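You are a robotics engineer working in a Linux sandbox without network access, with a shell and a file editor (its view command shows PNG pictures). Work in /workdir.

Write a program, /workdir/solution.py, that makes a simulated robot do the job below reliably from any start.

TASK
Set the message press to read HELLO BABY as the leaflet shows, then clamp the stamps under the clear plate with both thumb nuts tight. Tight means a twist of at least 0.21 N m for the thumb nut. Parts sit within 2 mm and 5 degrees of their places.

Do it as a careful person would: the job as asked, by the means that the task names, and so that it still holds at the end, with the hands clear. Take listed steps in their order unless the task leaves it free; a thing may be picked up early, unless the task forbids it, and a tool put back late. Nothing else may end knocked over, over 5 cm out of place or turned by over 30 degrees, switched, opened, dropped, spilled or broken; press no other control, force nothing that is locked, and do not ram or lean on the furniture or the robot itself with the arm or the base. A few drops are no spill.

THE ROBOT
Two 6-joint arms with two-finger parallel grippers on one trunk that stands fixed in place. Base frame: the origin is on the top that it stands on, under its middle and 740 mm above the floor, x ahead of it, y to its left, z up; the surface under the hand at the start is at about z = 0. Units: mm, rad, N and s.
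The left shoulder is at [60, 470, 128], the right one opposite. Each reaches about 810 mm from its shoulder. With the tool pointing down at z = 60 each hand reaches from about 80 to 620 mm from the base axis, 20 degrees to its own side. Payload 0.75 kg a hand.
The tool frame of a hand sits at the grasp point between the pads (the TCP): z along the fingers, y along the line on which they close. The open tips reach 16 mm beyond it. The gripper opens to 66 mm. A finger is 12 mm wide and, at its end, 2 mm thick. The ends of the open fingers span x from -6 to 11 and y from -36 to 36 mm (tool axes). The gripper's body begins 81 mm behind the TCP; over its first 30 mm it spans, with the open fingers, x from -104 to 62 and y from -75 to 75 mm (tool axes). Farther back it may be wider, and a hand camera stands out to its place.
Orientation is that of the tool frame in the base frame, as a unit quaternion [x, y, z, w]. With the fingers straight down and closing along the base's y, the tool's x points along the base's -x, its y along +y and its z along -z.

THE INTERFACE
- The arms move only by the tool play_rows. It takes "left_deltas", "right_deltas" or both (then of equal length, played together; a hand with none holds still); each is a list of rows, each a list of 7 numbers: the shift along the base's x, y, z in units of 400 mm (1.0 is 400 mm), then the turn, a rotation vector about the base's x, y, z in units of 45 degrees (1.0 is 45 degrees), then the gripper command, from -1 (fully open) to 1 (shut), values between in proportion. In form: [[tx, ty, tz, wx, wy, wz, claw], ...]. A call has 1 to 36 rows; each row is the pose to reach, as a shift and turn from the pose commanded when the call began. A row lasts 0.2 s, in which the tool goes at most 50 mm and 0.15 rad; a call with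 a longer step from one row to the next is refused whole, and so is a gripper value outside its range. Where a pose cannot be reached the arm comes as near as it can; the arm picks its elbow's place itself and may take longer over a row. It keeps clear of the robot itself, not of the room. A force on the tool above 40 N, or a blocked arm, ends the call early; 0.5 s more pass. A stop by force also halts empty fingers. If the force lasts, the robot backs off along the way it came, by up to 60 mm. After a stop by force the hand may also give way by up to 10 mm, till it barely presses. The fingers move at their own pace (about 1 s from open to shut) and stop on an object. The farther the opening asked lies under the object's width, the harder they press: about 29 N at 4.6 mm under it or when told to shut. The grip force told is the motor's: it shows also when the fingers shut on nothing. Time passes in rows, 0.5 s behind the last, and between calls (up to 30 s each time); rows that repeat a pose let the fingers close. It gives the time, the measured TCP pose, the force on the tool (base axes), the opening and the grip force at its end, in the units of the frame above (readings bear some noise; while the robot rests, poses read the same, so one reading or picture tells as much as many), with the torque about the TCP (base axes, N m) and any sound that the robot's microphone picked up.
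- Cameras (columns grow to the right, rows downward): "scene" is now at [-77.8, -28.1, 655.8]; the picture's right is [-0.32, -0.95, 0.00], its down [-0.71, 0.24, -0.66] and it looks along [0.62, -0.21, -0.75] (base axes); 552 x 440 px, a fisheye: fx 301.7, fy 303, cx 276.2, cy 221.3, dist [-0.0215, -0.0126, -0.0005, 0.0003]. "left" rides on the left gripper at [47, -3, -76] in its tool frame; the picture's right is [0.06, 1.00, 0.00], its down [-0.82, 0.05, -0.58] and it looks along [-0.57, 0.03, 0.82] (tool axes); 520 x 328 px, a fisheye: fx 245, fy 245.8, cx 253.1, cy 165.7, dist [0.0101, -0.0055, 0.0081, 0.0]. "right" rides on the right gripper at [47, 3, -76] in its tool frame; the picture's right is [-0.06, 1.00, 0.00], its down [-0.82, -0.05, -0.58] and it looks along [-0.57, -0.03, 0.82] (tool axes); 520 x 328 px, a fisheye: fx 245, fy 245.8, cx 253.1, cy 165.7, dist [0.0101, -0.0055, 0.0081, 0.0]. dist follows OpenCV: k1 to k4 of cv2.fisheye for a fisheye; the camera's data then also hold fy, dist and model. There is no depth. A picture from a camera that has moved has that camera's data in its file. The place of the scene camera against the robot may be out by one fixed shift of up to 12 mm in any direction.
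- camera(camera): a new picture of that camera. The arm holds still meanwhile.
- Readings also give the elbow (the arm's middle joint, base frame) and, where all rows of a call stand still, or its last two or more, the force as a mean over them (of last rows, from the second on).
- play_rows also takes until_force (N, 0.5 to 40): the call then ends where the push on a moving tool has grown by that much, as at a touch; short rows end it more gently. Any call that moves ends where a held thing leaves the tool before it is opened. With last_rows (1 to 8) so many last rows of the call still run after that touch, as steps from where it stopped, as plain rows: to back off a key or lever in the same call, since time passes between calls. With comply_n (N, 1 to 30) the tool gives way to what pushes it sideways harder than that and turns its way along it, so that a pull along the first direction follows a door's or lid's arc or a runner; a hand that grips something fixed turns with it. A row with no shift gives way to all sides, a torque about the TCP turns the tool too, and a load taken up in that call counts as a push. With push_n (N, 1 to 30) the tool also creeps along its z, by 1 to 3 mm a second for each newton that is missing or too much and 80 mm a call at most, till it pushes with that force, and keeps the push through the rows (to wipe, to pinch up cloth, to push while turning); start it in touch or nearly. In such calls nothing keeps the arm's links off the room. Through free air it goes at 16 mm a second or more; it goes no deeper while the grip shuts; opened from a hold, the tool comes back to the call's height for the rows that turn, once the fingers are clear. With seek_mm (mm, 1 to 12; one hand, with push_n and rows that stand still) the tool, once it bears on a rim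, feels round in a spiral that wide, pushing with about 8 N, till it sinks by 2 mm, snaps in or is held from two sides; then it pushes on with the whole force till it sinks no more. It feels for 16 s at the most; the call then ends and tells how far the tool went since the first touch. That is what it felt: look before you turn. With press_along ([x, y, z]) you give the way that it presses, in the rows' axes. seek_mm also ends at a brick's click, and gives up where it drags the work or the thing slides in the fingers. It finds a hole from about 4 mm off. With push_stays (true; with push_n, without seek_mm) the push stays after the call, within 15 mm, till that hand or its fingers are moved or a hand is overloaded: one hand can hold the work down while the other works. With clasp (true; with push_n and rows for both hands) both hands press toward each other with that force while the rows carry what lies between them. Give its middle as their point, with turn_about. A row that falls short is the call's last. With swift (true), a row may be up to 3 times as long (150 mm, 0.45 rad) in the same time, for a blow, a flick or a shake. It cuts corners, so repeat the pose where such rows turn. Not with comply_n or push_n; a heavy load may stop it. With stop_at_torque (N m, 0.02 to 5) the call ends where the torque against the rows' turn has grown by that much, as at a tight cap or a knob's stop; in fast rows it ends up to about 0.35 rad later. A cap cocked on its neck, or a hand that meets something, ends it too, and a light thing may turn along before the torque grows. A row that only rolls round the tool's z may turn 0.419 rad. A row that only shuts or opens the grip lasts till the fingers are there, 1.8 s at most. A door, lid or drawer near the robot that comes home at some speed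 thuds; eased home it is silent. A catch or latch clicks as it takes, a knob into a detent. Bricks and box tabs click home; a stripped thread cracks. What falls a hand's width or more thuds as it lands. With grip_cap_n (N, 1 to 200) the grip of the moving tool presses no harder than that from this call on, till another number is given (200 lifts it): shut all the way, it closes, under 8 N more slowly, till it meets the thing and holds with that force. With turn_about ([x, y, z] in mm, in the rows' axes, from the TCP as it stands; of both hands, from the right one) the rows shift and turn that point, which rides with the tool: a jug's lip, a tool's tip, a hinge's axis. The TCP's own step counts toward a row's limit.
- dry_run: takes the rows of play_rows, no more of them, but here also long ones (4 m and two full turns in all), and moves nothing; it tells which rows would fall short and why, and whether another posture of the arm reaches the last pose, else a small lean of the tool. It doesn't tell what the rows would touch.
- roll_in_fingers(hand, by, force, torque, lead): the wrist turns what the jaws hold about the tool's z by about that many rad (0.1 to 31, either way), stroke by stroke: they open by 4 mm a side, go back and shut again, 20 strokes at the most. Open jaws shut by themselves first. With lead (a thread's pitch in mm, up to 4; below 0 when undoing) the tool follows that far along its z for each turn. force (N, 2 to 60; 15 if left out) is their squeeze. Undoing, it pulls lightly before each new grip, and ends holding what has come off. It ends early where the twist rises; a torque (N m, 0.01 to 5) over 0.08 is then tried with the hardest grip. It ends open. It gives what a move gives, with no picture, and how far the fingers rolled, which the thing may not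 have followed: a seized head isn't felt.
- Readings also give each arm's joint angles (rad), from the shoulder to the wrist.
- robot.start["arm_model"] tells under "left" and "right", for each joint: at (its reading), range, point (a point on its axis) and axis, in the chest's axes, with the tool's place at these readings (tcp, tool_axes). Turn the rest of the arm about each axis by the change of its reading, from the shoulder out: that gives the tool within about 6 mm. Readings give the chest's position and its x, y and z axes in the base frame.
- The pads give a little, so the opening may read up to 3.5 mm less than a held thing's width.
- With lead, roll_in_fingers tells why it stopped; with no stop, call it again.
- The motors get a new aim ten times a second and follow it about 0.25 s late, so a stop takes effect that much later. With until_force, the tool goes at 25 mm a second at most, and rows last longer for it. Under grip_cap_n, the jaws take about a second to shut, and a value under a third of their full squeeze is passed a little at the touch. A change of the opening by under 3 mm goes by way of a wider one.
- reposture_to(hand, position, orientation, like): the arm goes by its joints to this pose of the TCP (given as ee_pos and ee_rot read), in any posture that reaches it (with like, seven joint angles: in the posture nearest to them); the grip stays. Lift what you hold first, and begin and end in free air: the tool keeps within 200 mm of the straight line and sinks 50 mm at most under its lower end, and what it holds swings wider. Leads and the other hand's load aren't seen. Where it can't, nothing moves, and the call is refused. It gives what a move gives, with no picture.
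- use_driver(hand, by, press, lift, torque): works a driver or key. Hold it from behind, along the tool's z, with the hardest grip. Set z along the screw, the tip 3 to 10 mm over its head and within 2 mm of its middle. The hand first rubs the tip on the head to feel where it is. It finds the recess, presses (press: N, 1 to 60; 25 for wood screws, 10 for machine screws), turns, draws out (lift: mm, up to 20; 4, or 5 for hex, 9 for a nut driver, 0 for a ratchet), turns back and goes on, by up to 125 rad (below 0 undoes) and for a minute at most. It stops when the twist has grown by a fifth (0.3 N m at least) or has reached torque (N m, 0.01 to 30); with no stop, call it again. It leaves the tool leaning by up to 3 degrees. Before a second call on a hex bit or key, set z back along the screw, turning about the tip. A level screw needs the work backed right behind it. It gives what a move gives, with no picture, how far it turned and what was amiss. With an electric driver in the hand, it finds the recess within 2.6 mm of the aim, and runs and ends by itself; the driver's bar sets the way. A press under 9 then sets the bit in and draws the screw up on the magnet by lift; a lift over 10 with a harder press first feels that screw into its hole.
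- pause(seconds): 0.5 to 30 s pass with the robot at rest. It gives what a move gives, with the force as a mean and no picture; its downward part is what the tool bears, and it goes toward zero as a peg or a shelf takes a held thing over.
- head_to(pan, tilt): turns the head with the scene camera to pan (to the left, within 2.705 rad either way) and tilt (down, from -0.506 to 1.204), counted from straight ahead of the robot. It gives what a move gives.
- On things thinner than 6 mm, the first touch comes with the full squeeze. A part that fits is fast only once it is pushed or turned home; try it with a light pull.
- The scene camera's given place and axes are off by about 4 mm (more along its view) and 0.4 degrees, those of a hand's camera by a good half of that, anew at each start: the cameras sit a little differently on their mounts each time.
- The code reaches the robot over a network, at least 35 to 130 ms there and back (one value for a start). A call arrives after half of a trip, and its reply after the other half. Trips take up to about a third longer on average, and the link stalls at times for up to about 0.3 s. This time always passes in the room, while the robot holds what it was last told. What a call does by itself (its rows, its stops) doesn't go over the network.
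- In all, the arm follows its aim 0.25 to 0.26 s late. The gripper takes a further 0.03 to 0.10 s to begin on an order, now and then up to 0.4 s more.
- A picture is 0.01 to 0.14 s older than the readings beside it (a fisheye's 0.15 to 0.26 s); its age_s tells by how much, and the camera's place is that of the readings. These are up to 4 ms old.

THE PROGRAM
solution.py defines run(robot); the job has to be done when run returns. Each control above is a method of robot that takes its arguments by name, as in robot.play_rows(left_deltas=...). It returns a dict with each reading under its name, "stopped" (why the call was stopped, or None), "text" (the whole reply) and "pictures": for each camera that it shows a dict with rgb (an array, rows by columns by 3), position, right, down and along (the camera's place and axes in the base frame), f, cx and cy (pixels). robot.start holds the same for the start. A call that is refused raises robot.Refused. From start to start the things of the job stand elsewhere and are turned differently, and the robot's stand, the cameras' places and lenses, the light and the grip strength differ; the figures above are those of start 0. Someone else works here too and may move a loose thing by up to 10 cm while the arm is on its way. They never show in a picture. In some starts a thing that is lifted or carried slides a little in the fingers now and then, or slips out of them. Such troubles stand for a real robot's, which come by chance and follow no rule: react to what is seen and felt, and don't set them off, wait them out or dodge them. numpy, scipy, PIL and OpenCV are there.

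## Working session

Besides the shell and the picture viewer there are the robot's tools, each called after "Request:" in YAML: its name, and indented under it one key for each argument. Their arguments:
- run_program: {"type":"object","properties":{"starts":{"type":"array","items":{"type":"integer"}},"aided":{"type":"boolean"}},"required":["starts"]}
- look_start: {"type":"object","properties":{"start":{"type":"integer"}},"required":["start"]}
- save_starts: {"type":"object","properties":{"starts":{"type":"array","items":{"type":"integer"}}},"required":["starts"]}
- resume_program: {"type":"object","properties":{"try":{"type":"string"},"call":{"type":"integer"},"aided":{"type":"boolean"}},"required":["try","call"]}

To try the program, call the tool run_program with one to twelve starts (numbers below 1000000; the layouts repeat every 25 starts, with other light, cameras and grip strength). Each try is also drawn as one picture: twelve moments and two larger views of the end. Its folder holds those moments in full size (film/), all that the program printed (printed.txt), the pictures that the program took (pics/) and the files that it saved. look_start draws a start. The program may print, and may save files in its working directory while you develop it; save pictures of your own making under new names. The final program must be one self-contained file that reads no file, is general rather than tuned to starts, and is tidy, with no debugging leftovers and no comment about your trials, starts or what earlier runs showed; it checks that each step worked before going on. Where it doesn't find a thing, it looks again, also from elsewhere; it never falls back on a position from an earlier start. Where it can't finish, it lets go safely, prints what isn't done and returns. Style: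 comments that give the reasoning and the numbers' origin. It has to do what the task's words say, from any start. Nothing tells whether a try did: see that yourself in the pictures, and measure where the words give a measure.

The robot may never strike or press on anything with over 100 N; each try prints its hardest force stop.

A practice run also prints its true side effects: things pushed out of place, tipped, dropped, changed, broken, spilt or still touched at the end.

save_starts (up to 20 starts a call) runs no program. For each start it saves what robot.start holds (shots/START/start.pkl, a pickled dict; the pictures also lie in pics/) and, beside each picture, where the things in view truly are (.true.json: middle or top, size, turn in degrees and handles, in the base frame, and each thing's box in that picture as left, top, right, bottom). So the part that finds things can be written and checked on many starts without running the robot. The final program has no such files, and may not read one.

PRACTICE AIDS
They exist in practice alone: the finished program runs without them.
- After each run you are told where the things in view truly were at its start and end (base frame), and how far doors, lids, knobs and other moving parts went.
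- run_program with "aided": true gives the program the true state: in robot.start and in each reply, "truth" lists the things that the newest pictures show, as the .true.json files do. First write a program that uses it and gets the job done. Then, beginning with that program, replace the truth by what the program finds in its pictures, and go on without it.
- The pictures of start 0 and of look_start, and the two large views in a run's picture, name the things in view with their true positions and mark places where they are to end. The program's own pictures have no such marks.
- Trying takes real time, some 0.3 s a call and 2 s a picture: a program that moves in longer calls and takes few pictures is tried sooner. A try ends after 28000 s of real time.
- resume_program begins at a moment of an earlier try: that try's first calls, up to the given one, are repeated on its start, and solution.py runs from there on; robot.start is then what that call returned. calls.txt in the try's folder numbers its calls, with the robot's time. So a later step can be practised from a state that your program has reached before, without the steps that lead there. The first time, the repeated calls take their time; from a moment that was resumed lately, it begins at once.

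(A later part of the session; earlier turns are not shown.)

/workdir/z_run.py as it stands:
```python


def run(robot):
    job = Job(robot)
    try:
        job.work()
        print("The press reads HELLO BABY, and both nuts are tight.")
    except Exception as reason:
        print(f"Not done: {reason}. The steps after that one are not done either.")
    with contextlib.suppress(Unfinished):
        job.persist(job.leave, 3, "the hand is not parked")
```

Request:
run_program:
  starts: [136,137,138,139,140,141,142,143,144,145]
  aided: true

```text
start 136: the program ran to its end; ended at 997 s after 555 calls; force stops 0; side effects: none; picture: runs/028_start136/film.png
truly, at the start (base frame, mm): letter b stamp middle [331.0, 77.0, 11.0], turned -16.0 degrees; letter o stamp middle [417.0, 150.0, 11.0], turned 101.0 degrees; letter y stamp middle [185.0, 383.0, 11.0], turned 21.0 degrees; letter l stamp middle [202.0, 163.0, 11.0], turned 49.0 degrees; letter a stamp middle [308.0, -31.0, 11.0], turned -52.0 degrees; letter e stamp middle [331.0, -143.0, 11.0], turned -119.0 degrees; letter l stamp middle [154.0, -366.0, 11.0], turned -130.0 degrees; letter h stamp middle [285.0, -292.0, 11.0], turned -27.0 degrees; letter b stamp middle [6.0, -271.0, 11.0], turned -156.0 degrees; clamp plate middle [393.0, 357.0, 18.0], turned -28.0 degrees; thumb nut middle [395.0, -278.0, 8.0], turned -69.0 degrees; thumb nut middle [396.0, -218.0, 8.0], turned -38.0 degrees; leaflet middle [550.0, -79.0, 133.0], turned -90.0 degrees; letter r stamp middle [212.0, -167.0, 15.0], turned -90.0 degrees; press frame middle [195.0, 20.0, 28.0], turned -90.0 degrees; letter v stamp middle [158.0, -215.0, 15.0], turned -90.0 degrees
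truly, at the end (base frame, mm): letter b stamp middle [173.0, 58.0, 22.0], turned -90.0 degrees; letter o stamp middle [216.0, -31.0, 22.0], turned 90.0 degrees; letter y stamp middle [173.0, -19.0, 22.0], turned -90.0 degrees; letter l stamp middle [217.0, -6.0, 22.0], turned -91.0 degrees; letter a stamp middle [173.0, 33.0, 22.0], turned -90.0 degrees; letter e stamp middle [217.0, 45.0, 22.0], turned -90.0 degrees; letter l stamp middle [217.0, 19.0, 22.0], turned -90.0 degrees; letter h stamp middle [217.0, 71.0, 22.0], turned -90.0 degrees; letter b stamp middle [173.0, 7.0, 22.0], turned -90.0 degrees; clamp plate middle [195.0, 20.0, 51.0], turned -90.0 degrees; thumb nut middle [194.0, -64.0, 46.0], turned -42.0 degrees; thumb nut middle [196.0, 104.0, 46.0], turned -141.0 degrees; letter v stamp middle [158.0, -215.0, 15.0], turned -90.0 degrees; letter f stamp middle [158.0, 207.0, 15.0], turned -90.0 degrees; letter r stamp middle [212.0, -167.0, 15.0], turned -90.0 degrees
the left arm was stopped: out of reach
(dropped plate [200.  19. 101.] )
the arm was stopped: the held thing left
the nut at y = 84 withstands 0.40 N m
the nut at y = -84 withstands 0.39 N m
the nut at y = -84 withstands 0.41 N m
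the nut at y = 84 withstands 0.55 N m
DONE

start 137: the program ran to its end; ended at 1286 s after 803 calls; force stops 0; side effects: none; picture: runs/028_start137/film.png
truly, at the start (base frame, mm): letter b stamp middle [169.0, 235.0, 11.0], turned 3.0 degrees; letter o stamp middle [258.0, 105.0, 15.0], turned -90.0 degrees; letter y stamp middle [148.0, 95.0, 11.0], turned 122.0 degrees; letter l stamp middle [440.0, 59.0, 11.0], turned -95.0 degrees; letter a stamp middle [400.0, -218.0, 11.0], turned 158.0 degrees; letter e stamp middle [372.0, -454.0, 11.0], turned 6.0 degrees; letter l stamp middle [326.0, -272.0, 11.0], turned -58.0 degrees; letter h stamp middle [387.0, -346.0, 11.0], turned 67.0 degrees; letter b stamp middle [179.0, -326.0, 11.0], turned -171.0 degrees; clamp plate middle [398.0, 196.0, 18.0], turned 98.0 degrees; thumb nut middle [122.0, -150.0, 8.0], turned 91.0 degrees; thumb nut middle [450.0, -43.0, 8.0], turned -74.0 degrees; press frame middle [295.0, -130.0, 28.0], turned -90.0 degrees; letter f stamp middle [258.0, 57.0, 15.0], turned -90.0 degrees; letter r stamp middle [312.0, -317.0, 15.0], turned -90.0 degrees; leaflet middle [632.0, -55.0, 133.0], turned -89.0 degrees
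truly, at the end (base frame, mm): letter b stamp middle [273.0, -143.0, 22.0], turned -90.0 degrees; letter o stamp middle [316.0, -182.0, 22.0], turned 90.0 degrees; letter y stamp middle [273.0, -169.0, 22.0], turned -90.0 degrees; letter l stamp middle [316.0, -156.0, 22.0], turned -90.0 degrees; letter a stamp middle [273.0, -118.0, 22.0], turned -90.0 degrees; letter e stamp middle [316.0, -105.0, 22.0], turned -90.0 degrees; letter l stamp middle [316.0, -131.0, 22.0], turned -90.0 degrees; letter h stamp middle [316.0, -80.0, 22.0], turned 90.0 degrees; letter b stamp middle [273.0, -92.0, 22.0], turned -90.0 degrees; clamp plate middle [295.0, -131.0, 51.0], turned 90.0 degrees; thumb nut middle [295.0, -47.0, 46.0], turned 96.0 degrees; thumb nut middle [294.0, -215.0, 46.0], turned 142.0 degrees; letter v stamp middle [258.0, -365.0, 15.0], turned -90.0 degrees; letter r stamp middle [312.0, -317.0, 15.0], turned -90.0 degrees; press frame middle [295.0, -131.0, 28.0], turned -90.0 degrees
the right arm was stopped: stopped in row 8 (right hand): the held thing left the tool; the commanded pose is now the measured one
(dropped plate [183. -36. 103.] )
the arm was stopped: the held thing left
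(dropped plate [ 271. -106.  102.] )
the arm was stopped: the held thing left
(dropped plate [ 256. -118.  107.] )
the arm was stopped: the held thing left
(dropped plate [ 252. -127.  106.] )
the arm was stopped: the held thing left
the nut at y = 84 withstands 0.39 N m
the nut at y = -84 withstands 0.41 N m
the nut at y = -84 withstands 0.43 N m
the nut at y = 84 withstands 0.43 N m
DONE

start 138: the program ran to its end; ended at 507 s after 382 calls; force stops 0; side effects: none; picture: runs/028_start138/film.png
truly, at the start (base frame, mm): letter b stamp middle [182.0, 320.0, 11.0], turned -104.0 degrees; letter o stamp middle [146.0, 4.0, 11.0], turned -68.0 degrees; letter y stamp middle [397.0, 30.0, 11.0], turned 67.0 degrees; letter l stamp middle [93.0, 130.0, 11.0], turned -147.0 degrees; letter a stamp middle [175.0, 226.0, 11.0], turned -68.0 degrees; letter e stamp middle [386.0, -369.0, 11.0], turned -138.0 degrees; letter l stamp middle [276.0, -401.0, 11.0], turned 1.0 degrees; letter h stamp middle [401.0, -319.0, 11.0], turned 115.0 degrees; letter b stamp middle [430.0, -83.0, 11.0], turned 68.0 degrees; clamp plate middle [480.0, 176.0, 18.0], turned 16.0 degrees; thumb nut middle [144.0, -72.0, 8.0], turned 8.0 degrees; thumb nut middle [435.0, -256.0, 8.0], turned -141.0 degrees; press frame middle [295.0, -30.0, 28.0], turned -90.0 degrees; letter r stamp middle [312.0, -217.0, 15.0], turned -90.0 degrees; letter f stamp middle [258.0, 157.0, 15.0], turned -90.0 degrees; letter v stamp middle [258.0, -265.0, 15.0], turned -90.0 degrees
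truly, at the end (base frame, mm): letter b stamp middle [182.0, 320.0, 11.0], turned -104.0 degrees; letter o stamp middle [317.0, -81.0, 22.0], turned -90.0 degrees; letter y stamp middle [397.0, 30.0, 11.0], turned 67.0 degrees; letter l stamp middle [317.0, -55.0, 22.0], turned -90.0 degrees; letter a stamp middle [175.0, 226.0, 11.0], turned -68.0 degrees; letter e stamp middle [317.0, -5.0, 22.0], turned -90.0 degrees; letter l stamp middle [317.0, -30.0, 22.0], turned -90.0 degrees; letter h stamp middle [317.0, 21.0, 22.0], turned 90.0 degrees; letter b stamp middle [273.0, 9.0, 22.0], turned -90.0 degrees; clamp plate middle [480.0, 176.0, 18.0], turned 16.0 degrees; thumb nut middle [144.0, -72.0, 8.0], turned 8.0 degrees; thumb nut middle [435.0, -256.0, 8.0], turned -141.0 degrees; letter v stamp middle [258.0, -265.0, 15.0], turned -90.0 degrees; letter r stamp middle [312.0, -217.0, 15.0], turned -90.0 degrees; letter f stamp middle [258.0, 157.0, 15.0], turned -90.0 degrees
the stamp O is no longer where it was
the fingers find no room at the stamp A
the fingers find no room at the stamp A
the fingers find no room at the stamp A
the fingers find no room at the stamp A
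the fingers find no room at the stamp A
the fingers find no room at the stamp A
the fingers find no room at the stamp A
the fingers find no room at the stamp A
the fingers find no room at the stamp A
the fingers find no room at the stamp A
the fingers find no room at the stamp A
the fingers find no room at the stamp A
the fingers find no room at the stamp A
the fingers find no room at the stamp A
the fingers find no room at the stamp A
the fingers find no room at the stamp A
the fingers find no room at the stamp A
the fingers find no room at the stamp A
the fingers find no room at the stamp A
the fingers find no room at the stamp A
the fingers find no room at the stamp A
the fingers find no room at the stamp A
the fingers find no room at the stamp A
the fingers find no room at the stamp A
the fingers find no room at the stamp A
not done: the stamp A is not in its place

start 139: the program ran to its end; ended at 1112 s after 707 calls; force stops 0; side effects: none; picture: runs/028_start139/film.png
truly, at the start (base frame, mm): letter b stamp middle [462.0, 43.0, 11.0], turned -115.0 degrees; letter o stamp middle [383.0, 104.0, 11.0], turned 125.0 degrees; letter y stamp middle [355.0, 36.0, 11.0], turned -46.0 degrees; letter l stamp middle [420.0, -131.0, 11.0], turned -113.0 degrees; letter a stamp middle [442.0, -58.0, 11.0], turned 111.0 degrees; letter e stamp middle [475.0, -381.0, 11.0], turned -59.0 degrees; letter l stamp middle [140.0, -259.0, 11.0], turned 129.0 degrees; letter h stamp middle [475.0, -130.0, 11.0], turned 89.0 degrees; letter b stamp middle [374.0, -92.0, 11.0], turned -165.0 degrees; clamp plate middle [220.0, 237.0, 18.0], turned -159.0 degrees; thumb nut middle [476.0, -450.0, 8.0], turned 2.0 degrees; thumb nut middle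 [405.0, -503.0, 8.0], turned -130.0 degrees; letter f stamp middle [258.0, 57.0, 15.0], turned -90.0 degrees; letter r stamp middle [312.0, -317.0, 15.0], turned -90.0 degrees; letter v stamp middle [258.0, -365.0, 15.0], turned -90.0 degrees; press frame middle [295.0, -130.0, 28.0], turned -90.0 degrees
truly, at the end (base frame, mm): letter b stamp middle [273.0, -143.0, 22.0], turned -90.0 degrees; letter o stamp middle [317.0, -181.0, 22.0], turned 90.0 degrees; letter y stamp middle [273.0, -168.0, 22.0], turned -90.0 degrees; letter l stamp middle [317.0, -130.0, 22.0], turned -90.0 degrees; letter a stamp middle [273.0, -117.0, 22.0], turned -90.0 degrees; letter e stamp middle [317.0, -105.0, 22.0], turned -90.0 degrees; letter l stamp middle [317.0, -156.0, 22.0], turned -90.0 degrees; letter h stamp middle [317.0, -79.0, 22.0], turned 90.0 degrees; letter b stamp middle [273.0, -92.0, 22.0], turned -90.0 degrees; clamp plate middle [295.0, -129.0, 51.0], turned 90.0 degrees; thumb nut middle [294.0, -214.0, 46.0], turned -41.0 degrees; thumb nut middle [295.0, -46.0, 46.0], turned -171.0 degrees; letter v stamp middle [258.0, -365.0, 15.0], turned -90.0 degrees; letter r stamp middle [312.0, -317.0, 15.0], turned -90.0 degrees; press frame middle [295.0, -130.0, 28.0], turned -90.0 degrees
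(dropped plate [140.  56.  77.] )
the arm was stopped: the held thing left
(dropped plate [140.  54.  80.] )
the arm was stopped: the held thing left
(dropped plate [184.   0. 100.] )
the arm was stopped: the held thing left
(dropped plate [ 280. -116.  100.] )
the arm was stopped: the held thing left
the nut at y = 84 withstands 0.39 N m
the right arm was stopped: stopped in row 10 (right hand): the torque grew by the amount asked; the commanded pose is now the measured one
the nut at y = -84 withstands 0.39 N m
the nut at y = -84 withstands 0.46 N m
the nut at y = 84 withstands 0.40 N m
DONE

start 140: the program ran to its end; ended at 990 s after 555 calls; force stops 0; side effects: none; picture: runs/028_start140/film.png
truly, at the start (base frame, mm): letter b stamp middle [432.0, -14.0, 11.0], turned 167.0 degrees; letter o stamp middle [176.0, 64.0, 11.0], turned -51.0 degrees; letter y stamp middle [172.0, 119.0, 11.0], turned -148.0 degrees; letter l stamp middle [428.0, 85.0, 11.0], turned 171.0 degrees; letter a stamp middle [429.0, -83.0, 11.0], turned -46.0 degrees; letter e stamp middle [405.0, -488.0, 11.0], turned 116.0 degrees; letter l stamp middle [440.0, -217.0, 11.0], turned 5.0 degrees; letter h stamp middle [373.0, -250.0, 11.0], turned -167.0 degrees; letter b stamp middle [136.0, -316.0, 11.0], turned -114.0 degrees; clamp plate middle [372.0, 234.0, 18.0], turned -5.0 degrees; thumb nut middle [480.0, 42.0, 8.0], turned -174.0 degrees; thumb nut middle [86.0, -163.0, 8.0], turned 76.0 degrees; letter f stamp middle [258.0, 57.0, 15.0], turned -90.0 degrees; press frame middle [295.0, -130.0, 28.0], turned -90.0 degrees; letter r stamp middle [312.0, -317.0, 15.0], turned -90.0 degrees; letter v stamp middle [258.0, -365.0, 15.0],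 turned -90.0 degrees
truly, at the end (base frame, mm): letter b stamp middle [273.0, -142.0, 22.0], turned -90.0 degrees; letter o stamp middle [316.0, -181.0, 22.0], turned -90.0 degrees; letter y stamp middle [273.0, -168.0, 22.0], turned -91.0 degrees; letter l stamp middle [316.0, -156.0, 22.0], turned -90.0 degrees; letter a stamp middle [273.0, -117.0, 22.0], turned -90.0 degrees; letter e stamp middle [317.0, -105.0, 22.0], turned -90.0 degrees; letter l stamp middle [317.0, -130.0, 22.0], turned -90.0 degrees; letter h stamp middle [317.0, -79.0, 22.0], turned -90.0 degrees; letter b stamp middle [273.0, -91.0, 22.0], turned -90.0 degrees; clamp plate middle [294.0, -131.0, 51.0], turned -90.0 degrees; thumb nut middle [294.0, -214.0, 46.0], turned 94.0 degrees; thumb nut middle [295.0, -46.0, 46.0], turned 48.0 degrees; letter v stamp middle [258.0, -365.0, 15.0], turned -90.0 degrees; letter r stamp middle [312.0, -317.0, 15.0], turned -90.0 degrees; press frame middle [295.0, -130.0, 28.0], turned -90.0 degrees
the nut at y = 84 withstands 0.43 N m
the nut at y = -84 withstands 0.45 N m
the nut at y = -84 withstands 0.41 N m
the nut at y = 84 withstands 0.40 N m
DONE

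start 141: the program ran to its end; ended at 1101 s after 590 calls; force stops 0; side effects: none; picture: runs/028_start141/film.png
truly, at the start (base frame, mm): letter b stamp middle [30.0, 149.0, 11.0], turned -79.0 degrees; letter o stamp middle [-37.0, 373.0, 11.0], turned -78.0 degrees; letter y stamp middle [260.0, 442.0, 11.0], turned -65.0 degrees; letter l stamp middle [338.0, 144.0, 11.0], turned 74.0 degrees; letter a stamp middle [55.0, 213.0, 11.0], turned 166.0 degrees; letter e stamp middle [80.0, -100.0, 11.0], turned -21.0 degrees; letter l stamp middle [353.0, -106.0, 11.0], turned -82.0 degrees; letter h stamp middle [96.0, 0.0, 11.0], turned 120.0 degrees; letter b stamp middle [333.0, -233.0, 11.0], turned -129.0 degrees; clamp plate middle [310.0, 303.0, 18.0], turned -75.0 degrees; thumb nut middle [425.0, -175.0, 8.0], turned -86.0 degrees; thumb nut middle [284.0, -111.0, 8.0], turned 133.0 degrees; letter f stamp middle [158.0, 257.0, 15.0], turned -90.0 degrees; letter v stamp middle [158.0, -165.0, 15.0], turned -90.0 degrees; leaflet middle [510.0, 78.0, 133.0], turned -96.0 degrees; press frame middle [195.0, 70.0, 28.0], turned -90.0 degrees
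truly, at the end (base frame, mm): letter b stamp middle [173.0, 108.0, 22.0], turned -90.0 degrees; letter o stamp middle [217.0, 18.0, 22.0], turned -90.0 degrees; letter y stamp middle [173.0, 32.0, 22.0], turned -90.0 degrees; letter l stamp middle [217.0, 70.0, 22.0], turned -90.0 degrees; letter a stamp middle [173.0, 83.0, 22.0], turned -90.0 degrees; letter e stamp middle [217.0, 95.0, 22.0], turned -90.0 degrees; letter l stamp middle [217.0, 44.0, 22.0], turned -90.0 degrees; letter h stamp middle [217.0, 121.0, 22.0], turned 90.0 degrees; letter b stamp middle [173.0, 57.0, 22.0], turned -91.0 degrees; clamp plate middle [195.0, 70.0, 51.0], turned -90.0 degrees; thumb nut middle [194.0, -14.0, 46.0], turned 52.0 degrees; thumb nut middle [195.0, 154.0, 46.0], turned 51.0 degrees; letter f stamp middle [158.0, 257.0, 15.0], turned -90.0 degrees; letter v stamp middle [158.0, -165.0, 15.0], turned -90.0 degrees; letter r stamp middle [212.0, -117.0, 15.0], turned -90.0 degrees
the left arm was stopped: out of reach
the left arm was stopped: out of reach
the stamp B is no longer where it was
(dropped plate [189.  67. 102.] )
the arm was stopped: the held thing left
the nut at y = 84 withstands 0.39 N m
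the nut at y = -84 withstands 0.42 N m
the nut at y = -84 withstands 0.45 N m
the nut at y = 84 withstands 0.41 N m
DONE

start 142: the program ran to its end; ended at 975 s after 557 calls; force stops 0; side effects: none; picture: runs/028_start142/film.png
truly, at the start (base frame, mm): letter b stamp middle [419.0, 133.0, 11.0], turned 147.0 degrees; letter o stamp middle [218.0, 155.0, 12.0], turned 142.0 degrees; letter y stamp middle [75.0, 98.0, 11.0], turned 113.0 degrees; letter l stamp middle [162.0, 253.0, 11.0], turned -56.0 degrees; letter a stamp middle [383.0, -19.0, 11.0], turned 54.0 degrees; letter e stamp middle [431.0, 22.0, 11.0], turned -29.0 degrees; letter l stamp middle [367.0, -139.0, 11.0], turned -164.0 degrees; letter h stamp middle [75.0, -295.0, 11.0], turned 129.0 degrees; letter b stamp middle [56.0, -169.0, 11.0], turned -118.0 degrees; clamp plate middle [367.0, 294.0, 18.0], turned -90.0 degrees; thumb nut middle [309.0, -158.0, 8.0], turned 59.0 degrees; thumb nut middle [423.0, -290.0, 8.0], turned -161.0 degrees; letter v stamp middle [208.0, -215.0, 15.0], turned -90.0 degrees; letter f stamp middle [208.0, 207.0, 15.0], turned -90.0 degrees; letter r stamp middle [262.0, -167.0, 15.0], turned -90.0 degrees
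truly, at the end (base frame, mm): letter b stamp middle [222.0, 58.0, 22.0], turned -90.0 degrees; letter o stamp middle [266.0, -31.0, 22.0], turned -90.0 degrees; letter y stamp middle [223.0, -18.0, 22.0], turned -90.0 degrees; letter l stamp middle [266.0, -6.0, 22.0], turned -91.0 degrees; letter a stamp middle [222.0, 33.0, 22.0], turned -90.0 degrees; letter e stamp middle [267.0, 45.0, 22.0], turned -90.0 degrees; letter l stamp middle [267.0, 20.0, 22.0], turned -90.0 degrees; letter h stamp middle [267.0, 71.0, 22.0], turned -90.0 degrees; letter b stamp middle [222.0, 7.0, 22.0], turned -90.0 degrees; clamp plate middle [244.0, 20.0, 51.0], turned -90.0 degrees; thumb nut middle [245.0, 104.0, 46.0], turned -170.0 degrees; thumb nut middle [244.0, -64.0, 46.0], turned -87.0 degrees; letter v stamp middle [208.0, -215.0, 15.0], turned -90.0 degrees; letter f stamp middle [208.0, 207.0, 15.0], turned -90.0 degrees; letter r stamp middle [262.0, -167.0, 15.0], turned -90.0 degrees
the left arm does not reach [259. -41.  59.]
(dropped plate [241.  15. 101.] )
the arm was stopped: the held thing left
the nut at y = 84 withstands 0.41 N m
the nut at y = -84 withstands 0.41 N m
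the nut at y = -84 withstands 0.57 N m
the nut at y = 84 withstands 0.41 N m
DONE

start 143: the program ran to its end; ended at 949 s after 559 calls; force stops 0; side effects: none; picture: runs/028_start143/film.png
truly, at the start (base frame, mm): letter b stamp middle [378.0, 154.0, 11.0], turned 178.0 degrees; letter o stamp middle [272.0, 380.0, 11.0], turned 0.0 degrees; letter y stamp middle [390.0, 95.0, 11.0], turned -120.0 degrees; letter l stamp middle [431.0, 24.0, 11.0], turned 102.0 degrees; letter a stamp middle [363.0, -5.0, 11.0], turned 121.0 degrees; letter e stamp middle [197.0, -328.0, 11.0], turned 43.0 degrees; letter l stamp middle [371.0, -351.0, 11.0], turned 53.0 degrees; letter h stamp middle [336.0, -141.0, 11.0], turned 63.0 degrees; letter b stamp middle [363.0, -286.0, 11.0], turned -68.0 degrees; clamp plate middle [358.0, 336.0, 18.0], turned -85.0 degrees; thumb nut middle [396.0, -160.0, 8.0], turned -53.0 degrees; thumb nut middle [351.0, -235.0, 8.0], turned 120.0 degrees; letter r stamp middle [262.0, -167.0, 15.0], turned -90.0 degrees; letter f stamp middle [208.0, 207.0, 15.0], turned -90.0 degrees; letter v stamp middle [208.0, -215.0, 15.0], turned -90.0 degrees; press frame middle [245.0, 20.0, 28.0], turned -90.0 degrees
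truly, at the end (base frame, mm): letter b stamp middle [223.0, 59.0, 22.0], turned -90.0 degrees; letter o stamp middle [266.0, -31.0, 22.0], turned -90.0 degrees; letter y stamp middle [223.0, -18.0, 22.0], turned -90.0 degrees; letter l stamp middle [267.0, -5.0, 22.0], turned -91.0 degrees; letter a stamp middle [223.0, 33.0, 22.0], turned -90.0 degrees; letter e stamp middle [267.0, 46.0, 22.0], turned -90.0 degrees; letter l stamp middle [267.0, 20.0, 22.0], turned -90.0 degrees; letter h stamp middle [267.0, 72.0, 22.0], turned -90.0 degrees; letter b stamp middle [223.0, 8.0, 22.0], turned -90.0 degrees; clamp plate middle [245.0, 20.0, 51.0], turned -90.0 degrees; thumb nut middle [246.0, 104.0, 46.0], turned -178.0 degrees; thumb nut middle [244.0, -64.0, 46.0], turned 49.0 degrees; letter v stamp middle [208.0, -215.0, 15.0], turned -90.0 degrees; letter f stamp middle [208.0, 207.0, 15.0], turned -90.0 degrees; letter r stamp middle [262.0, -167.0, 15.0], turned -90.0 degrees
the stamp A lies too deep in the fingers
the nut at y = 84 withstands 0.44 N m
the nut at y = -84 withstands 0.41 N m
the nut at y = -84 withstands 0.42 N m
the nut at y = 84 withstands 0.47 N m
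DONE

start 144: the program ran to its end; ended at 830 s after 494 calls; force stops 0; side effects: none; picture: runs/028_start144/film.png
truly, at the start (base frame, mm): letter b stamp middle [109.0, 76.0, 11.0], turned 78.0 degrees; letter o stamp middle [405.0, 45.0, 11.0], turned -67.0 degrees; letter y stamp middle [510.0, 14.0, 11.0], turned 87.0 degrees; letter l stamp middle [184.0, 285.0, 11.0], turned -91.0 degrees; letter a stamp middle [420.0, -42.0, 11.0], turned -163.0 degrees; letter e stamp middle [457.0, -280.0, 11.0], turned 99.0 degrees; letter l stamp middle [404.0, -280.0, 11.0], turned -19.0 degrees; letter h stamp middle [247.0, -177.0, 11.0], turned -95.0 degrees; letter b stamp middle [395.0, -199.0, 11.0], turned -70.0 degrees; clamp plate middle [466.0, 194.0, 18.0], turned -3.0 degrees; thumb nut middle [164.0, -70.0, 8.0], turned -9.0 degrees; thumb nut middle [233.0, -399.0, 8.0], turned 93.0 degrees; press frame middle [295.0, -30.0, 28.0], turned -90.0 degrees; letter f stamp middle [258.0, 157.0, 15.0], turned -90.0 degrees; letter r stamp middle [312.0, -217.0, 15.0], turned -90.0 degrees; letter v stamp middle [258.0, -265.0, 15.0], turned -90.0 degrees
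truly, at the end (base frame, mm): letter b stamp middle [273.0, 8.0, 22.0], turned -91.0 degrees; letter o stamp middle [317.0, -82.0, 22.0], turned -90.0 degrees; letter y stamp middle [273.0, -69.0, 22.0], turned -91.0 degrees; letter l stamp middle [317.0, -56.0, 22.0], turned -90.0 degrees; letter a stamp middle [273.0, -17.0, 22.0], turned -90.0 degrees; letter e stamp middle [317.0, -5.0, 22.0], turned -91.0 degrees; letter l stamp middle [317.0, -31.0, 22.0], turned -90.0 degrees; letter h stamp middle [317.0, 20.0, 22.0], turned -90.0 degrees; letter b stamp middle [273.0, -43.0, 22.0], turned -91.0 degrees; clamp plate middle [294.0, -31.0, 51.0], turned -90.0 degrees; thumb nut middle [295.0, 54.0, 46.0], turned -40.0 degrees; thumb nut middle [294.0, -114.0, 46.0], turned 51.0 degrees; letter v stamp middle [258.0, -265.0, 15.0], turned -90.0 degrees; letter r stamp middle [312.0, -217.0, 15.0], turned -90.0 degrees; letter f stamp middle [258.0, 157.0, 15.0], turned -90.0 degrees
the nut at y = 84 withstands 0.41 N m
the nut at y = -84 withstands 0.44 N m
the nut at y = -84 withstands 0.40 N m
the nut at y = 84 withstands 0.41 N m
DONE

start 145: the program ran to its end; ended at 877 s after 532 calls; force stops 0; side effects: none; picture: runs/028_start145/film.png
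truly, at the start (base frame, mm): letter b stamp middle [434.0, 36.0, 11.0], turned 148.0 degrees; letter o stamp middle [94.0, 110.0, 11.0], turned -143.0 degrees; letter y stamp middle [285.0, 320.0, 11.0], turned 53.0 degrees; letter l stamp middle [370.0, 132.0, 11.0], turned -58.0 degrees; letter a stamp middle [479.0, 89.0, 11.0], turned -15.0 degrees; letter e stamp middle [142.0, -117.0, 11.0], turned 136.0 degrees; letter l stamp middle [388.0, -202.0, 11.0], turned 31.0 degrees; letter h stamp middle [198.0, -361.0, 11.0], turned -13.0 degrees; letter b stamp middle [486.0, -36.0, 11.0], turned -159.0 degrees; clamp plate middle [545.0, 241.0, 18.0], turned 177.0 degrees; thumb nut middle [179.0, -20.0, 8.0], turned 107.0 degrees; thumb nut middle [394.0, -266.0, 8.0], turned -132.0 degrees; press frame middle [295.0, -30.0, 28.0], turned -90.0 degrees; letter r stamp middle [312.0, -217.0, 15.0], turned -90.0 degrees; letter f stamp middle [258.0, 157.0, 15.0], turned -90.0 degrees; letter v stamp middle [258.0, -265.0, 15.0], turned -90.0 degrees
truly, at the end (base frame, mm): letter b stamp middle [273.0, 8.0, 22.0], turned -90.0 degrees; letter o stamp middle [317.0, -81.0, 22.0], turned -91.0 degrees; letter y stamp middle [273.0, -68.0, 22.0], turned -90.0 degrees; letter l stamp middle [317.0, -56.0, 22.0], turned -91.0 degrees; letter a stamp middle [273.0, -17.0, 22.0], turned -90.0 degrees; letter e stamp middle [317.0, -4.0, 22.0], turned -90.0 degrees; letter l stamp middle [317.0, -30.0, 22.0], turned -90.0 degrees; letter h stamp middle [317.0, 21.0, 22.0], turned 90.0 degrees; letter b stamp middle [273.0, -43.0, 22.0], turned -91.0 degrees; clamp plate middle [295.0, -30.0, 51.0], turned 89.0 degrees; thumb nut middle [295.0, 54.0, 46.0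], turned 4.0 degrees; thumb nut middle [294.0, -114.0, 46.0], turned 143.0 degrees; letter v stamp middle [258.0, -265.0, 15.0], turned -90.0 degrees; letter r stamp middle [312.0, -217.0, 15.0], turned -90.0 degrees; letter f stamp middle [258.0, 157.0, 15.0], turned -90.0 degrees
the plate is no longer where it was
the nut at y = 84 withstands 0.44 N m
the right arm was stopped: stopped in row 10 (right hand): the torque grew by the amount asked; the commanded pose is now the measured one
the nut at y = -84 withstands 0.43 N m
the nut at y = -84 withstands 0.39 N m
the nut at y = 84 withstands 0.48 N m
DONE
```

```bash
cd /workdir && md5sum solution.py final_020.py && grep -n -E "TROUBLE" runs/028_start138/notes.txt | head -4 && awk '/no longer where/{f=1} f' runs/028_start138/notes.txt | grep -E "TROUBLE|stock|tipped|upright|measure|MOVE|seated" | cut -c1-330 | head -48
```

```text
24ec5d03d9f98e6e87b26a2e4e183402  solution.py
a84d1f33fbbdce96193e422d8aeb8143  final_020.py
154:[c158 v58 t232] TROUBLE the stamp O is no longer where it was
214:[c214 v77 t310] TROUBLE the fingers find no room at the stamp A
223:[c225 v81 t328] TROUBLE the fingers find no room at the stamp A
232:[c235 v85 t339] TROUBLE the fingers find no room at the stamp A
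[c158 v58 t232] TROUBLE the stamp O is no longer where it was
[c162 v59 t237] stock [('stamp', [-90.0, -102.0], 0.022), ('stamp', [-88.0, 118.0], 0.025), ('stamp', [188.0, 52.0], 0.144), ('stamp', [298.0, -12.0], 0.054), ('stamp', [296.0, 28.0], 0.049), ('stamp', [268.0, -56.0], 0.04), ('stamp', [260.0, -12.0], 0.037), ('stamp', [54.0, -52.0], 0.023)]
[c164 v60 t240]   upright L L 0.45 0.24 0.14
[c164 v60 t240]   upright L L 0.39 0.25 0.33
[c164 v60 t240] measure stamp None
[c164 v60 t240] measure nut None
[c166 v61 t242]   upright Y Y 0.54 0.61 6.61
[c166 v61 t242]   upright Y Y 0.51 0.61 6.78
[c166 v61 t242] measure stamp None
[c166 v61 t242] measure nut None
[c168 v62 t244]   upright F F 0.71 0.46 17.71
[c168 v62 t244] measure stamp F [  19.96   -0.06    6.38 -191.25 -242.78  -62.17]
[c171 v63 t253]   upright L H 0.97 0.83 7.89
[c171 v63 t253]   upright H H 0.97 0.88 7.9
[c171 v63 t253] measure stamp H [  27.05   -1.31    0.26   81.33 -111.3    42.78]
[c171 v63 t253] measure nut None
[c173 v64 t255]   upright O O 0.98 0.93 0.84
[c173 v64 t255] measure stamp O [ -0.7   -0.76  -0.71  -4.29  14.05 382.81]
[c173 v64 t255] MOVE stamp O [187.3   51.24   0.14] right 1.57 40.7 True [322.78 -79.22]
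[c177 v65 t266]   upright O O 0.97 0.86 0.53
[c177 v65 t266] measure stamp O [-0.27 -0.42 -0.82  5.57 -6.18 -8.12]
[c193 v70 t283] seated? stamp O O 0.96 0.81 [-0.07  0.24 -0.08  8.78  0.46 -3.58]
[c193 v70 t283] MOVE stamp B [435.41 -80.98   0.08] right 3.57 40.7 True [278.97  10.32]
[c196 v71 t287]   upright B B 0.95 0.88 0.7
[c196 v71 t287] measure stamp B [  0.3   -1.59   0.02  -6.68 -10.49   4.54]
[c214 v77 t310] seated? stamp B B 0.96 0.84 [ 0.16  0.01  0.03 -3.87  2.97 -9.88]
[c214 v77 t310] TROUBLE the fingers find no room at the stamp A
[c219 v78 t321] stock [('stamp', [-90.0, -102.0], 0.022), ('stamp', [-88.0, 118.0], 0.025), ('stamp', [54.0, -52.0], 0.023), ('stamp', [180.0, 226.0], 0.113), ('stamp', [120.0, 272.0], 0.053), ('stamp', [92.0, 212.0], 0.04), ('stamp', [48.0, 290.0], 0.032)]
[c221 v79 t323]   upright A A 0.98 0.91 0.68
[c221 v79 t323] measure stamp A [  0.73   1.63  -0.86 -11.54   2.74 355.07]
[c223 v80 t326] measure stamp None
[c223 v80 t326] measure nut None
[c225 v81 t328] measure stamp None
[c225 v81 t328] measure nut None
[c225 v81 t328] TROUBLE the fingers find no room at the stamp A
[c229 v82 t332] stock [('stamp', [-90.0, -102.0], 0.022), ('stamp', [-88.0, 118.0], 0.025), ('stamp', [54.0, -52.0], 0.023), ('stamp', [48.0, 290.0], 0.032), ('stamp', [180.0, 228.0], 0.112), ('stamp', [116.0, 272.0], 0.041), ('stamp', [92.0, 208.0], 0.037)]
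[c231 v83 t335]   upright A A 0.97 0.89 1.26
[c231 v83 t335] measure stamp A [ -0.52  -0.31   0.23 -20.3    8.58 348.23]
[c233 v84 t337] measure stamp None
[c233 v84 t337] measure nut None
[c235 v85 t339] measure stamp None
[c235 v85 t339] measure nut None
[c235 v85 t339] TROUBLE the fingers find no room at the stamp A
[c239 v86 t344] stock [('stamp', [-90.0, -102.0], 0.022), ('stamp', [-88.0, 118.0], 0.025), ('stamp', [54.0, -52.0], 0.023), ('stamp', [48.0, 290.0], 0.032), ('stamp', [180.0, 228.0], 0.111)]
[c241 v87 t346]   upright A A 0.99 0.93 0.85
[c241 v87 t346] measure stamp A [ -0.27   0.21  -0.65 -13.28   6.72 363.96]
[c241 v87 t346] TROUBLE the fingers find no room at the stamp A
[c245 v88 t350] stock [('stamp', [-90.0, -102.0], 0.022), ('stamp', [-88.0, 118.0], 0.025), ('stamp', [54.0, -52.0], 0.023), ('stamp', [48.0, 290.0], 0.032), ('stamp', [180.0, 226.0], 0.109), ('stamp', [118.0, 272.0], 0.04), ('stamp', [92.0, 210.0], 0.036)]
```

```bash
cd /workdir; ls; wc -l src/*.py; cat final.sh mk.sh build.sh
```

```text
__pycache__
an1.py
an10.py
an11.py
an12.py
an13.py
an14.py
an14_.py
an15.py
an16.py
an17.py
an18.py
an19.py
an2.py
an20.py
an21.py
an22.py
an23.py
an24.py
an25.py
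an26.py
an27.py
an28.py
an29.py
an3.py
an30.py
an31.py
an32.py
an33.py
an34.py
an35.py
an36.py
an37.py
an38.py
an39.py
an4.py
an40.py
an41.py
an42.py
an43.py
an44.py
an45.py
an46.py
an47.py
an48.py
an49.py
an5.py
an50.py
an51.py
an52.py
an53.py
an54.py
an55.py
an56.py
an57.py
an58.py
an59.py
an6.py
an60.py
an7.py
an8.py
an9.py
ba.py
ba2.py
ba3.py
build.sh
cmd.pkl
core.py
dev.py
devrun.py
dims.py
em.py
exp.py
exp2.py
final.sh
final_020.py
fing.py
kin0.py
let.py
lst.py
mk.sh
mont.py
pics
plot.py
resume.txt
runs
seat0.pkl
seat1.pkl
shots
solution.py
src
src_ctx10
src_ctx4
src_ctx7
src_ctx8
src_ctx9
start0
sv.py
sv2.py
sweep.py
top.py
tplan.py
tr.py
v
vis0.py
vw.py
x_drop.py
x_look.py
x_main.py
x_nut1.py
x_old10.py
x_old8.py
x_old9.py
z_head.txt
z_run.py
zoom.py
   138 src/a_geom.py
   195 src/b_view.py
   156 src/c_models.py
    58 src/d_kin.py
   217 src/e_arm.py
   131 src/f_survey.py
   121 src/g_routes.py
    97 src/h_calibrate.py
   208 src/i_find.py
   149 src/j_things.py
   103 src/k_plan.py
   189 src/l_place.py
   320 src/m_job.py
  2082 total
#!/bin/bash
cd /workdir; ./build.sh
cat z_head.txt core.py z_run.py | grep -v '# DEV$' > solution.py
python -c "import ast;ast.parse(open('solution.py').read())"; grep -nE "note\(|checkpoint|devrun" solution.py; wc -l solution.py
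#!/bin/bash
# dev build: solution.py = dev header + src + a main
cd /workdir; ./build.sh
( echo "import sys; sys.path.insert(0,'/workdir'); import devrun"; cat core.py ${1:-x_main.py} ) > solution.py
python -c "import ast;ast.parse(open('solution.py').read())"
#!/bin/bash
cat $(ls src/*.py | sort) > core.py
```

```bash
cd /workdir; cat src/l_place.py
```

```text
# ------------------------------------------------------------------ keeping track of the table

class Workplace:
    """The arms, and what is known of the things. All poses lie on the scene camera's map."""

    def __init__(self, robot):
        self.robot = robot
        self.arms = [Arm(robot, name) for name in ("left", "right")]
        for arm in self.arms:
            seat_camera(arm)
        self.things, self.fixed, self.paper, self.trays = [], [], [], []
        self.press, self.lift, self.active, self.lost = None, 0.0, None, None

    @property
    def plate(self):
        return next((thing for thing in self.things if isinstance(thing, Plate)), None)

    def boxes(self, *without):
        return self.fixed + [b for thing in self.things if thing not in without for b in thing.boxes()]

    def space(self, arm):
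        return Space(arm, self.boxes(arm.load), None if arm.load is None else apply(arm.held, arm.load.outline()))

    def park(self, arm):
        """Beside the table's middle, out of the scene camera's view of it and of the other arm's way."""
        self.space(arm).travel(pose(arm.shoulder + (230, 0, 100)) @ hand_down(), FULL_OPENING)

    def use(self, arm):
        """One arm works at a time."""
        if self.active not in (None, arm):
            self.park(self.active)
        self.active = arm

    def overview(self, pan):
        self.use(None)
        self.robot.head_to(pan=pan, tilt=1.2 - abs(pan) / 4)
        view = View(self.robot.camera(camera="scene")["pictures"]["scene"])
        view.pose = raised(view.pose, self.lift)
        return view

    def prepare(self):
        for arm in self.arms:
            self.park(arm)
        self.find_fixtures()
        for arm in self.arms:
            self.use(arm)
            calibrate(arm, self.press, self.boxes())
        return True

    def take_inventory(self):
        self.inspect_all(SURE)
        # Things may have been moved meanwhile.
        self.take_stock(self.overview(0.0))
        self.inspect_all(SURE)
        return True

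    def find_fixtures(self):
        for pan in (0.0, 0.45, -0.45):
            view = self.overview(pan)
            press = Survey(view).press()
            if press is not None:
                break
        else:
            raise Trouble("the press is not in view")
        # The press's size in the picture tells the error of the camera's height.
        self.press, self.lift = flat(*press[:2, 3], 0, yaw_of(press)), -press[2, 3]
        view.pose = raised(view.pose, self.lift)
        survey = Survey(view)
        survey.cover(press_boxes(self.press) + robot_boxes(self.arms))
        self.trays, leaflet = survey.trays(), survey.leaflet()
        self.fixed = press_boxes(self.press) + self.trays
        if leaflet is not None:
            self.paper = [leaflet_box(leaflet, 1, 12)]
            self.fixed.append(leaflet_box(leaflet @ flat(-4, 0), 150, 8))
        self.take_stock(view)

    def take_stock(self, view, near=None):
        """Adds what the view shows and is not known yet. A hand's view counts only near the place looked at."""
        survey = Survey(view)
        # From afar, the grey of the press passes for pink.
        survey.cover(self.paper + robot_boxes(self.arms) + [b for t in self.things if t.placed for b in t.boxes()]
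                     + press_boxes(self.press) * (near is None))
        for strength, kind, p in survey.small_things():
            reached = min(apart(p, pose(arm.shoulder)) for arm in self.arms) < 700 and -140 < p[0, 3] < 680
            if reached and abs(p[1, 3]) < 600 and (near is None or apart(p, near) < 150) and all(
                    apart(p, thing.middle) > 20 for thing in self.things):
                self.things.append((Nut if kind == "nut" else Stamp)(raised(p, self.floor_at(p)), strength))
        if self.plate is None and (p := survey.plate()) is not None:
            self.things.append(Plate(p))
        note("stock", [(str(t), np.round(t.pose[:2, 3]).tolist(), round(t.strength, 3)) for t in self.things if not t.measured])  # DEV

    def floor_at(self, p):
        """About how high a thing stands there: on the plate, the deck or a pocket's rim, in a tray, or on the table."""
        point = np.array([[*p[:2, 3], 11]])
        if self.plate is not None and self.plate.placed and clearance(point + 25 * UP, self.plate.boxes()) < 2:
            return 40
        return 16 if clearance(point, press_boxes(self.press)) < 0 else 4 if clearance(point, self.trays) < -6 else 0

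    def measure(self, thing, view, reach):
        """The pose at which the view shows the thing, within reach of where it was known to be, or None."""
        bottom = corners(moved(thing.pose, thing.body))[:, 2].min()
        p = thing.find(view, np.r_[thing.middle[:2, 3], bottom], reach)
        note("measure", thing, None if p is None else to_twist(inverse(thing.pose) @ p))  # DEV
        if p is None or any(t is not thing and t.placed and type(t) is type(thing) and
                            np.linalg.norm((t.pose - p)[:3, 3]) < 10 for t in self.things):
            return None
        # Away from the press, the arm's idea of its height is a few mm off; the floor tells better.
        floor = self.floor_at(p @ thing.body[0][0])
        level = resting(p, thing.body, floor)
        thing.pose, thing.measured = level if floor < 10 and abs(level[2, 3] - p[2, 3]) < 6 else p, True
        self.things = [t for t in self.things if t is thing or t.placed or apart(t.middle, thing.middle) > 16]
        return p

    def lose(self, thing, near):
        self.things, self.lost = [t for t in self.things if t is not thing], near

    def look_at(self, target, depth, **ways):
        """A picture of the target from the nearer hand that has a place to take it from, or None."""
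        for arm in sorted(self.arms, key=lambda a: apart(pose(target), pose(a.shoulder)) - 30 * (a is self.active)):
            p = self.space(arm).viewpoint(target, depth, **ways)
            if p is not None:
                self.use(arm)
                self.space(arm).travel(p, FULL_OPENING)
                return arm.look()
        return None

    def inspect(self, thing):
        """A close look; each further one is from another side."""
        ways = dict(yaws=[130 * thing.looks + d for d in (0, 40, -40)], leans=(20, 0, 35, -20)) if thing.looks else {}
        thing.looks += 1
        target = thing.middle[:3, 3]
        view = self.look_at(target, 120 if isinstance(thing, Plate) else 85, **ways)
        if view is None or self.measure(thing, view, 18) is not None:
            return
        # A nut that was half hidden looks as faint as a stamp.
        nut = Nut(thing.pose)
        if isinstance(thing, Stamp) and self.measure(nut, view, 18) is not None:
            self.things.append(nut)
        elif thing.looks > 1 if isinstance(thing, Plate) else pink_middle(view, target, 18, 0.04) is None:
            self.lose(thing, self.lost)

    def inspect_all(self, least):
        while todo := [t for t in self.things if not t.measured and t.looks < 3 and t.strength > least]:
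            here = self.press if self.active is None else self.active.pose
            side = 0 if self.active is None else np.sign(self.active.shoulder[1])
            self.inspect(min(todo, key=lambda t: apart(t.pose, here) + 1000 * (t.pose[1, 3] * side < 0)))

    def look_round(self, near):
        view = self.look_at(near[:3, 3] * (1, 1, 0), 170)
        if view is None:
            return
        # Taking stock masks the placed stamps, and the plate may have fallen onto just those.
        self.take_stock(copy.copy(view), near)
        if self.plate is None and (p := find_fallen_plate(view, near)) is not None:
            self.things.append(Plate(p))

    def searches(self):
        """Ever wider ways to look for what is missing; each gives how faint a patch is then worth a close look."""
        if self.lost is not None:
            near, self.lost = self.lost, None
            self.look_round(near)
        yield SURE
        for pan in (0.0, 0.6, -0.6):
            self.take_stock(self.overview(pan))
            yield SURE
        # The letter of a lying stamp was read at a slant, and may be another.
        for thing in self.things:
            if thing.lying:
                thing.letter, thing.doubted = None, True
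        yield SURE
        for x, y in [self.press[:2, 3], *((x, y) for y in (400, 200, 0, -200, -400) for x in (60, 260, 460))]:
            self.look_round(flat(x, y))
            yield SURE
        yield 0.0

    def provide(self, kind, letter):
        """The loose things of this kind and letter, or else the lying stamps that hide theirs.

        One that has fallen onto the press is in the way there, so it goes before all others.
        """
        for least in self.searches():
            self.inspect_all(least)
            loose = [t for t in self.things
                     if isinstance(t, kind) and t.measured and not t.placed and t.letter in (letter, None)]
            if loose:
                return [t for t in loose if self.floor_at(t.middle) > 10] or [t for t in loose if t.letter] or loose
        return []
```

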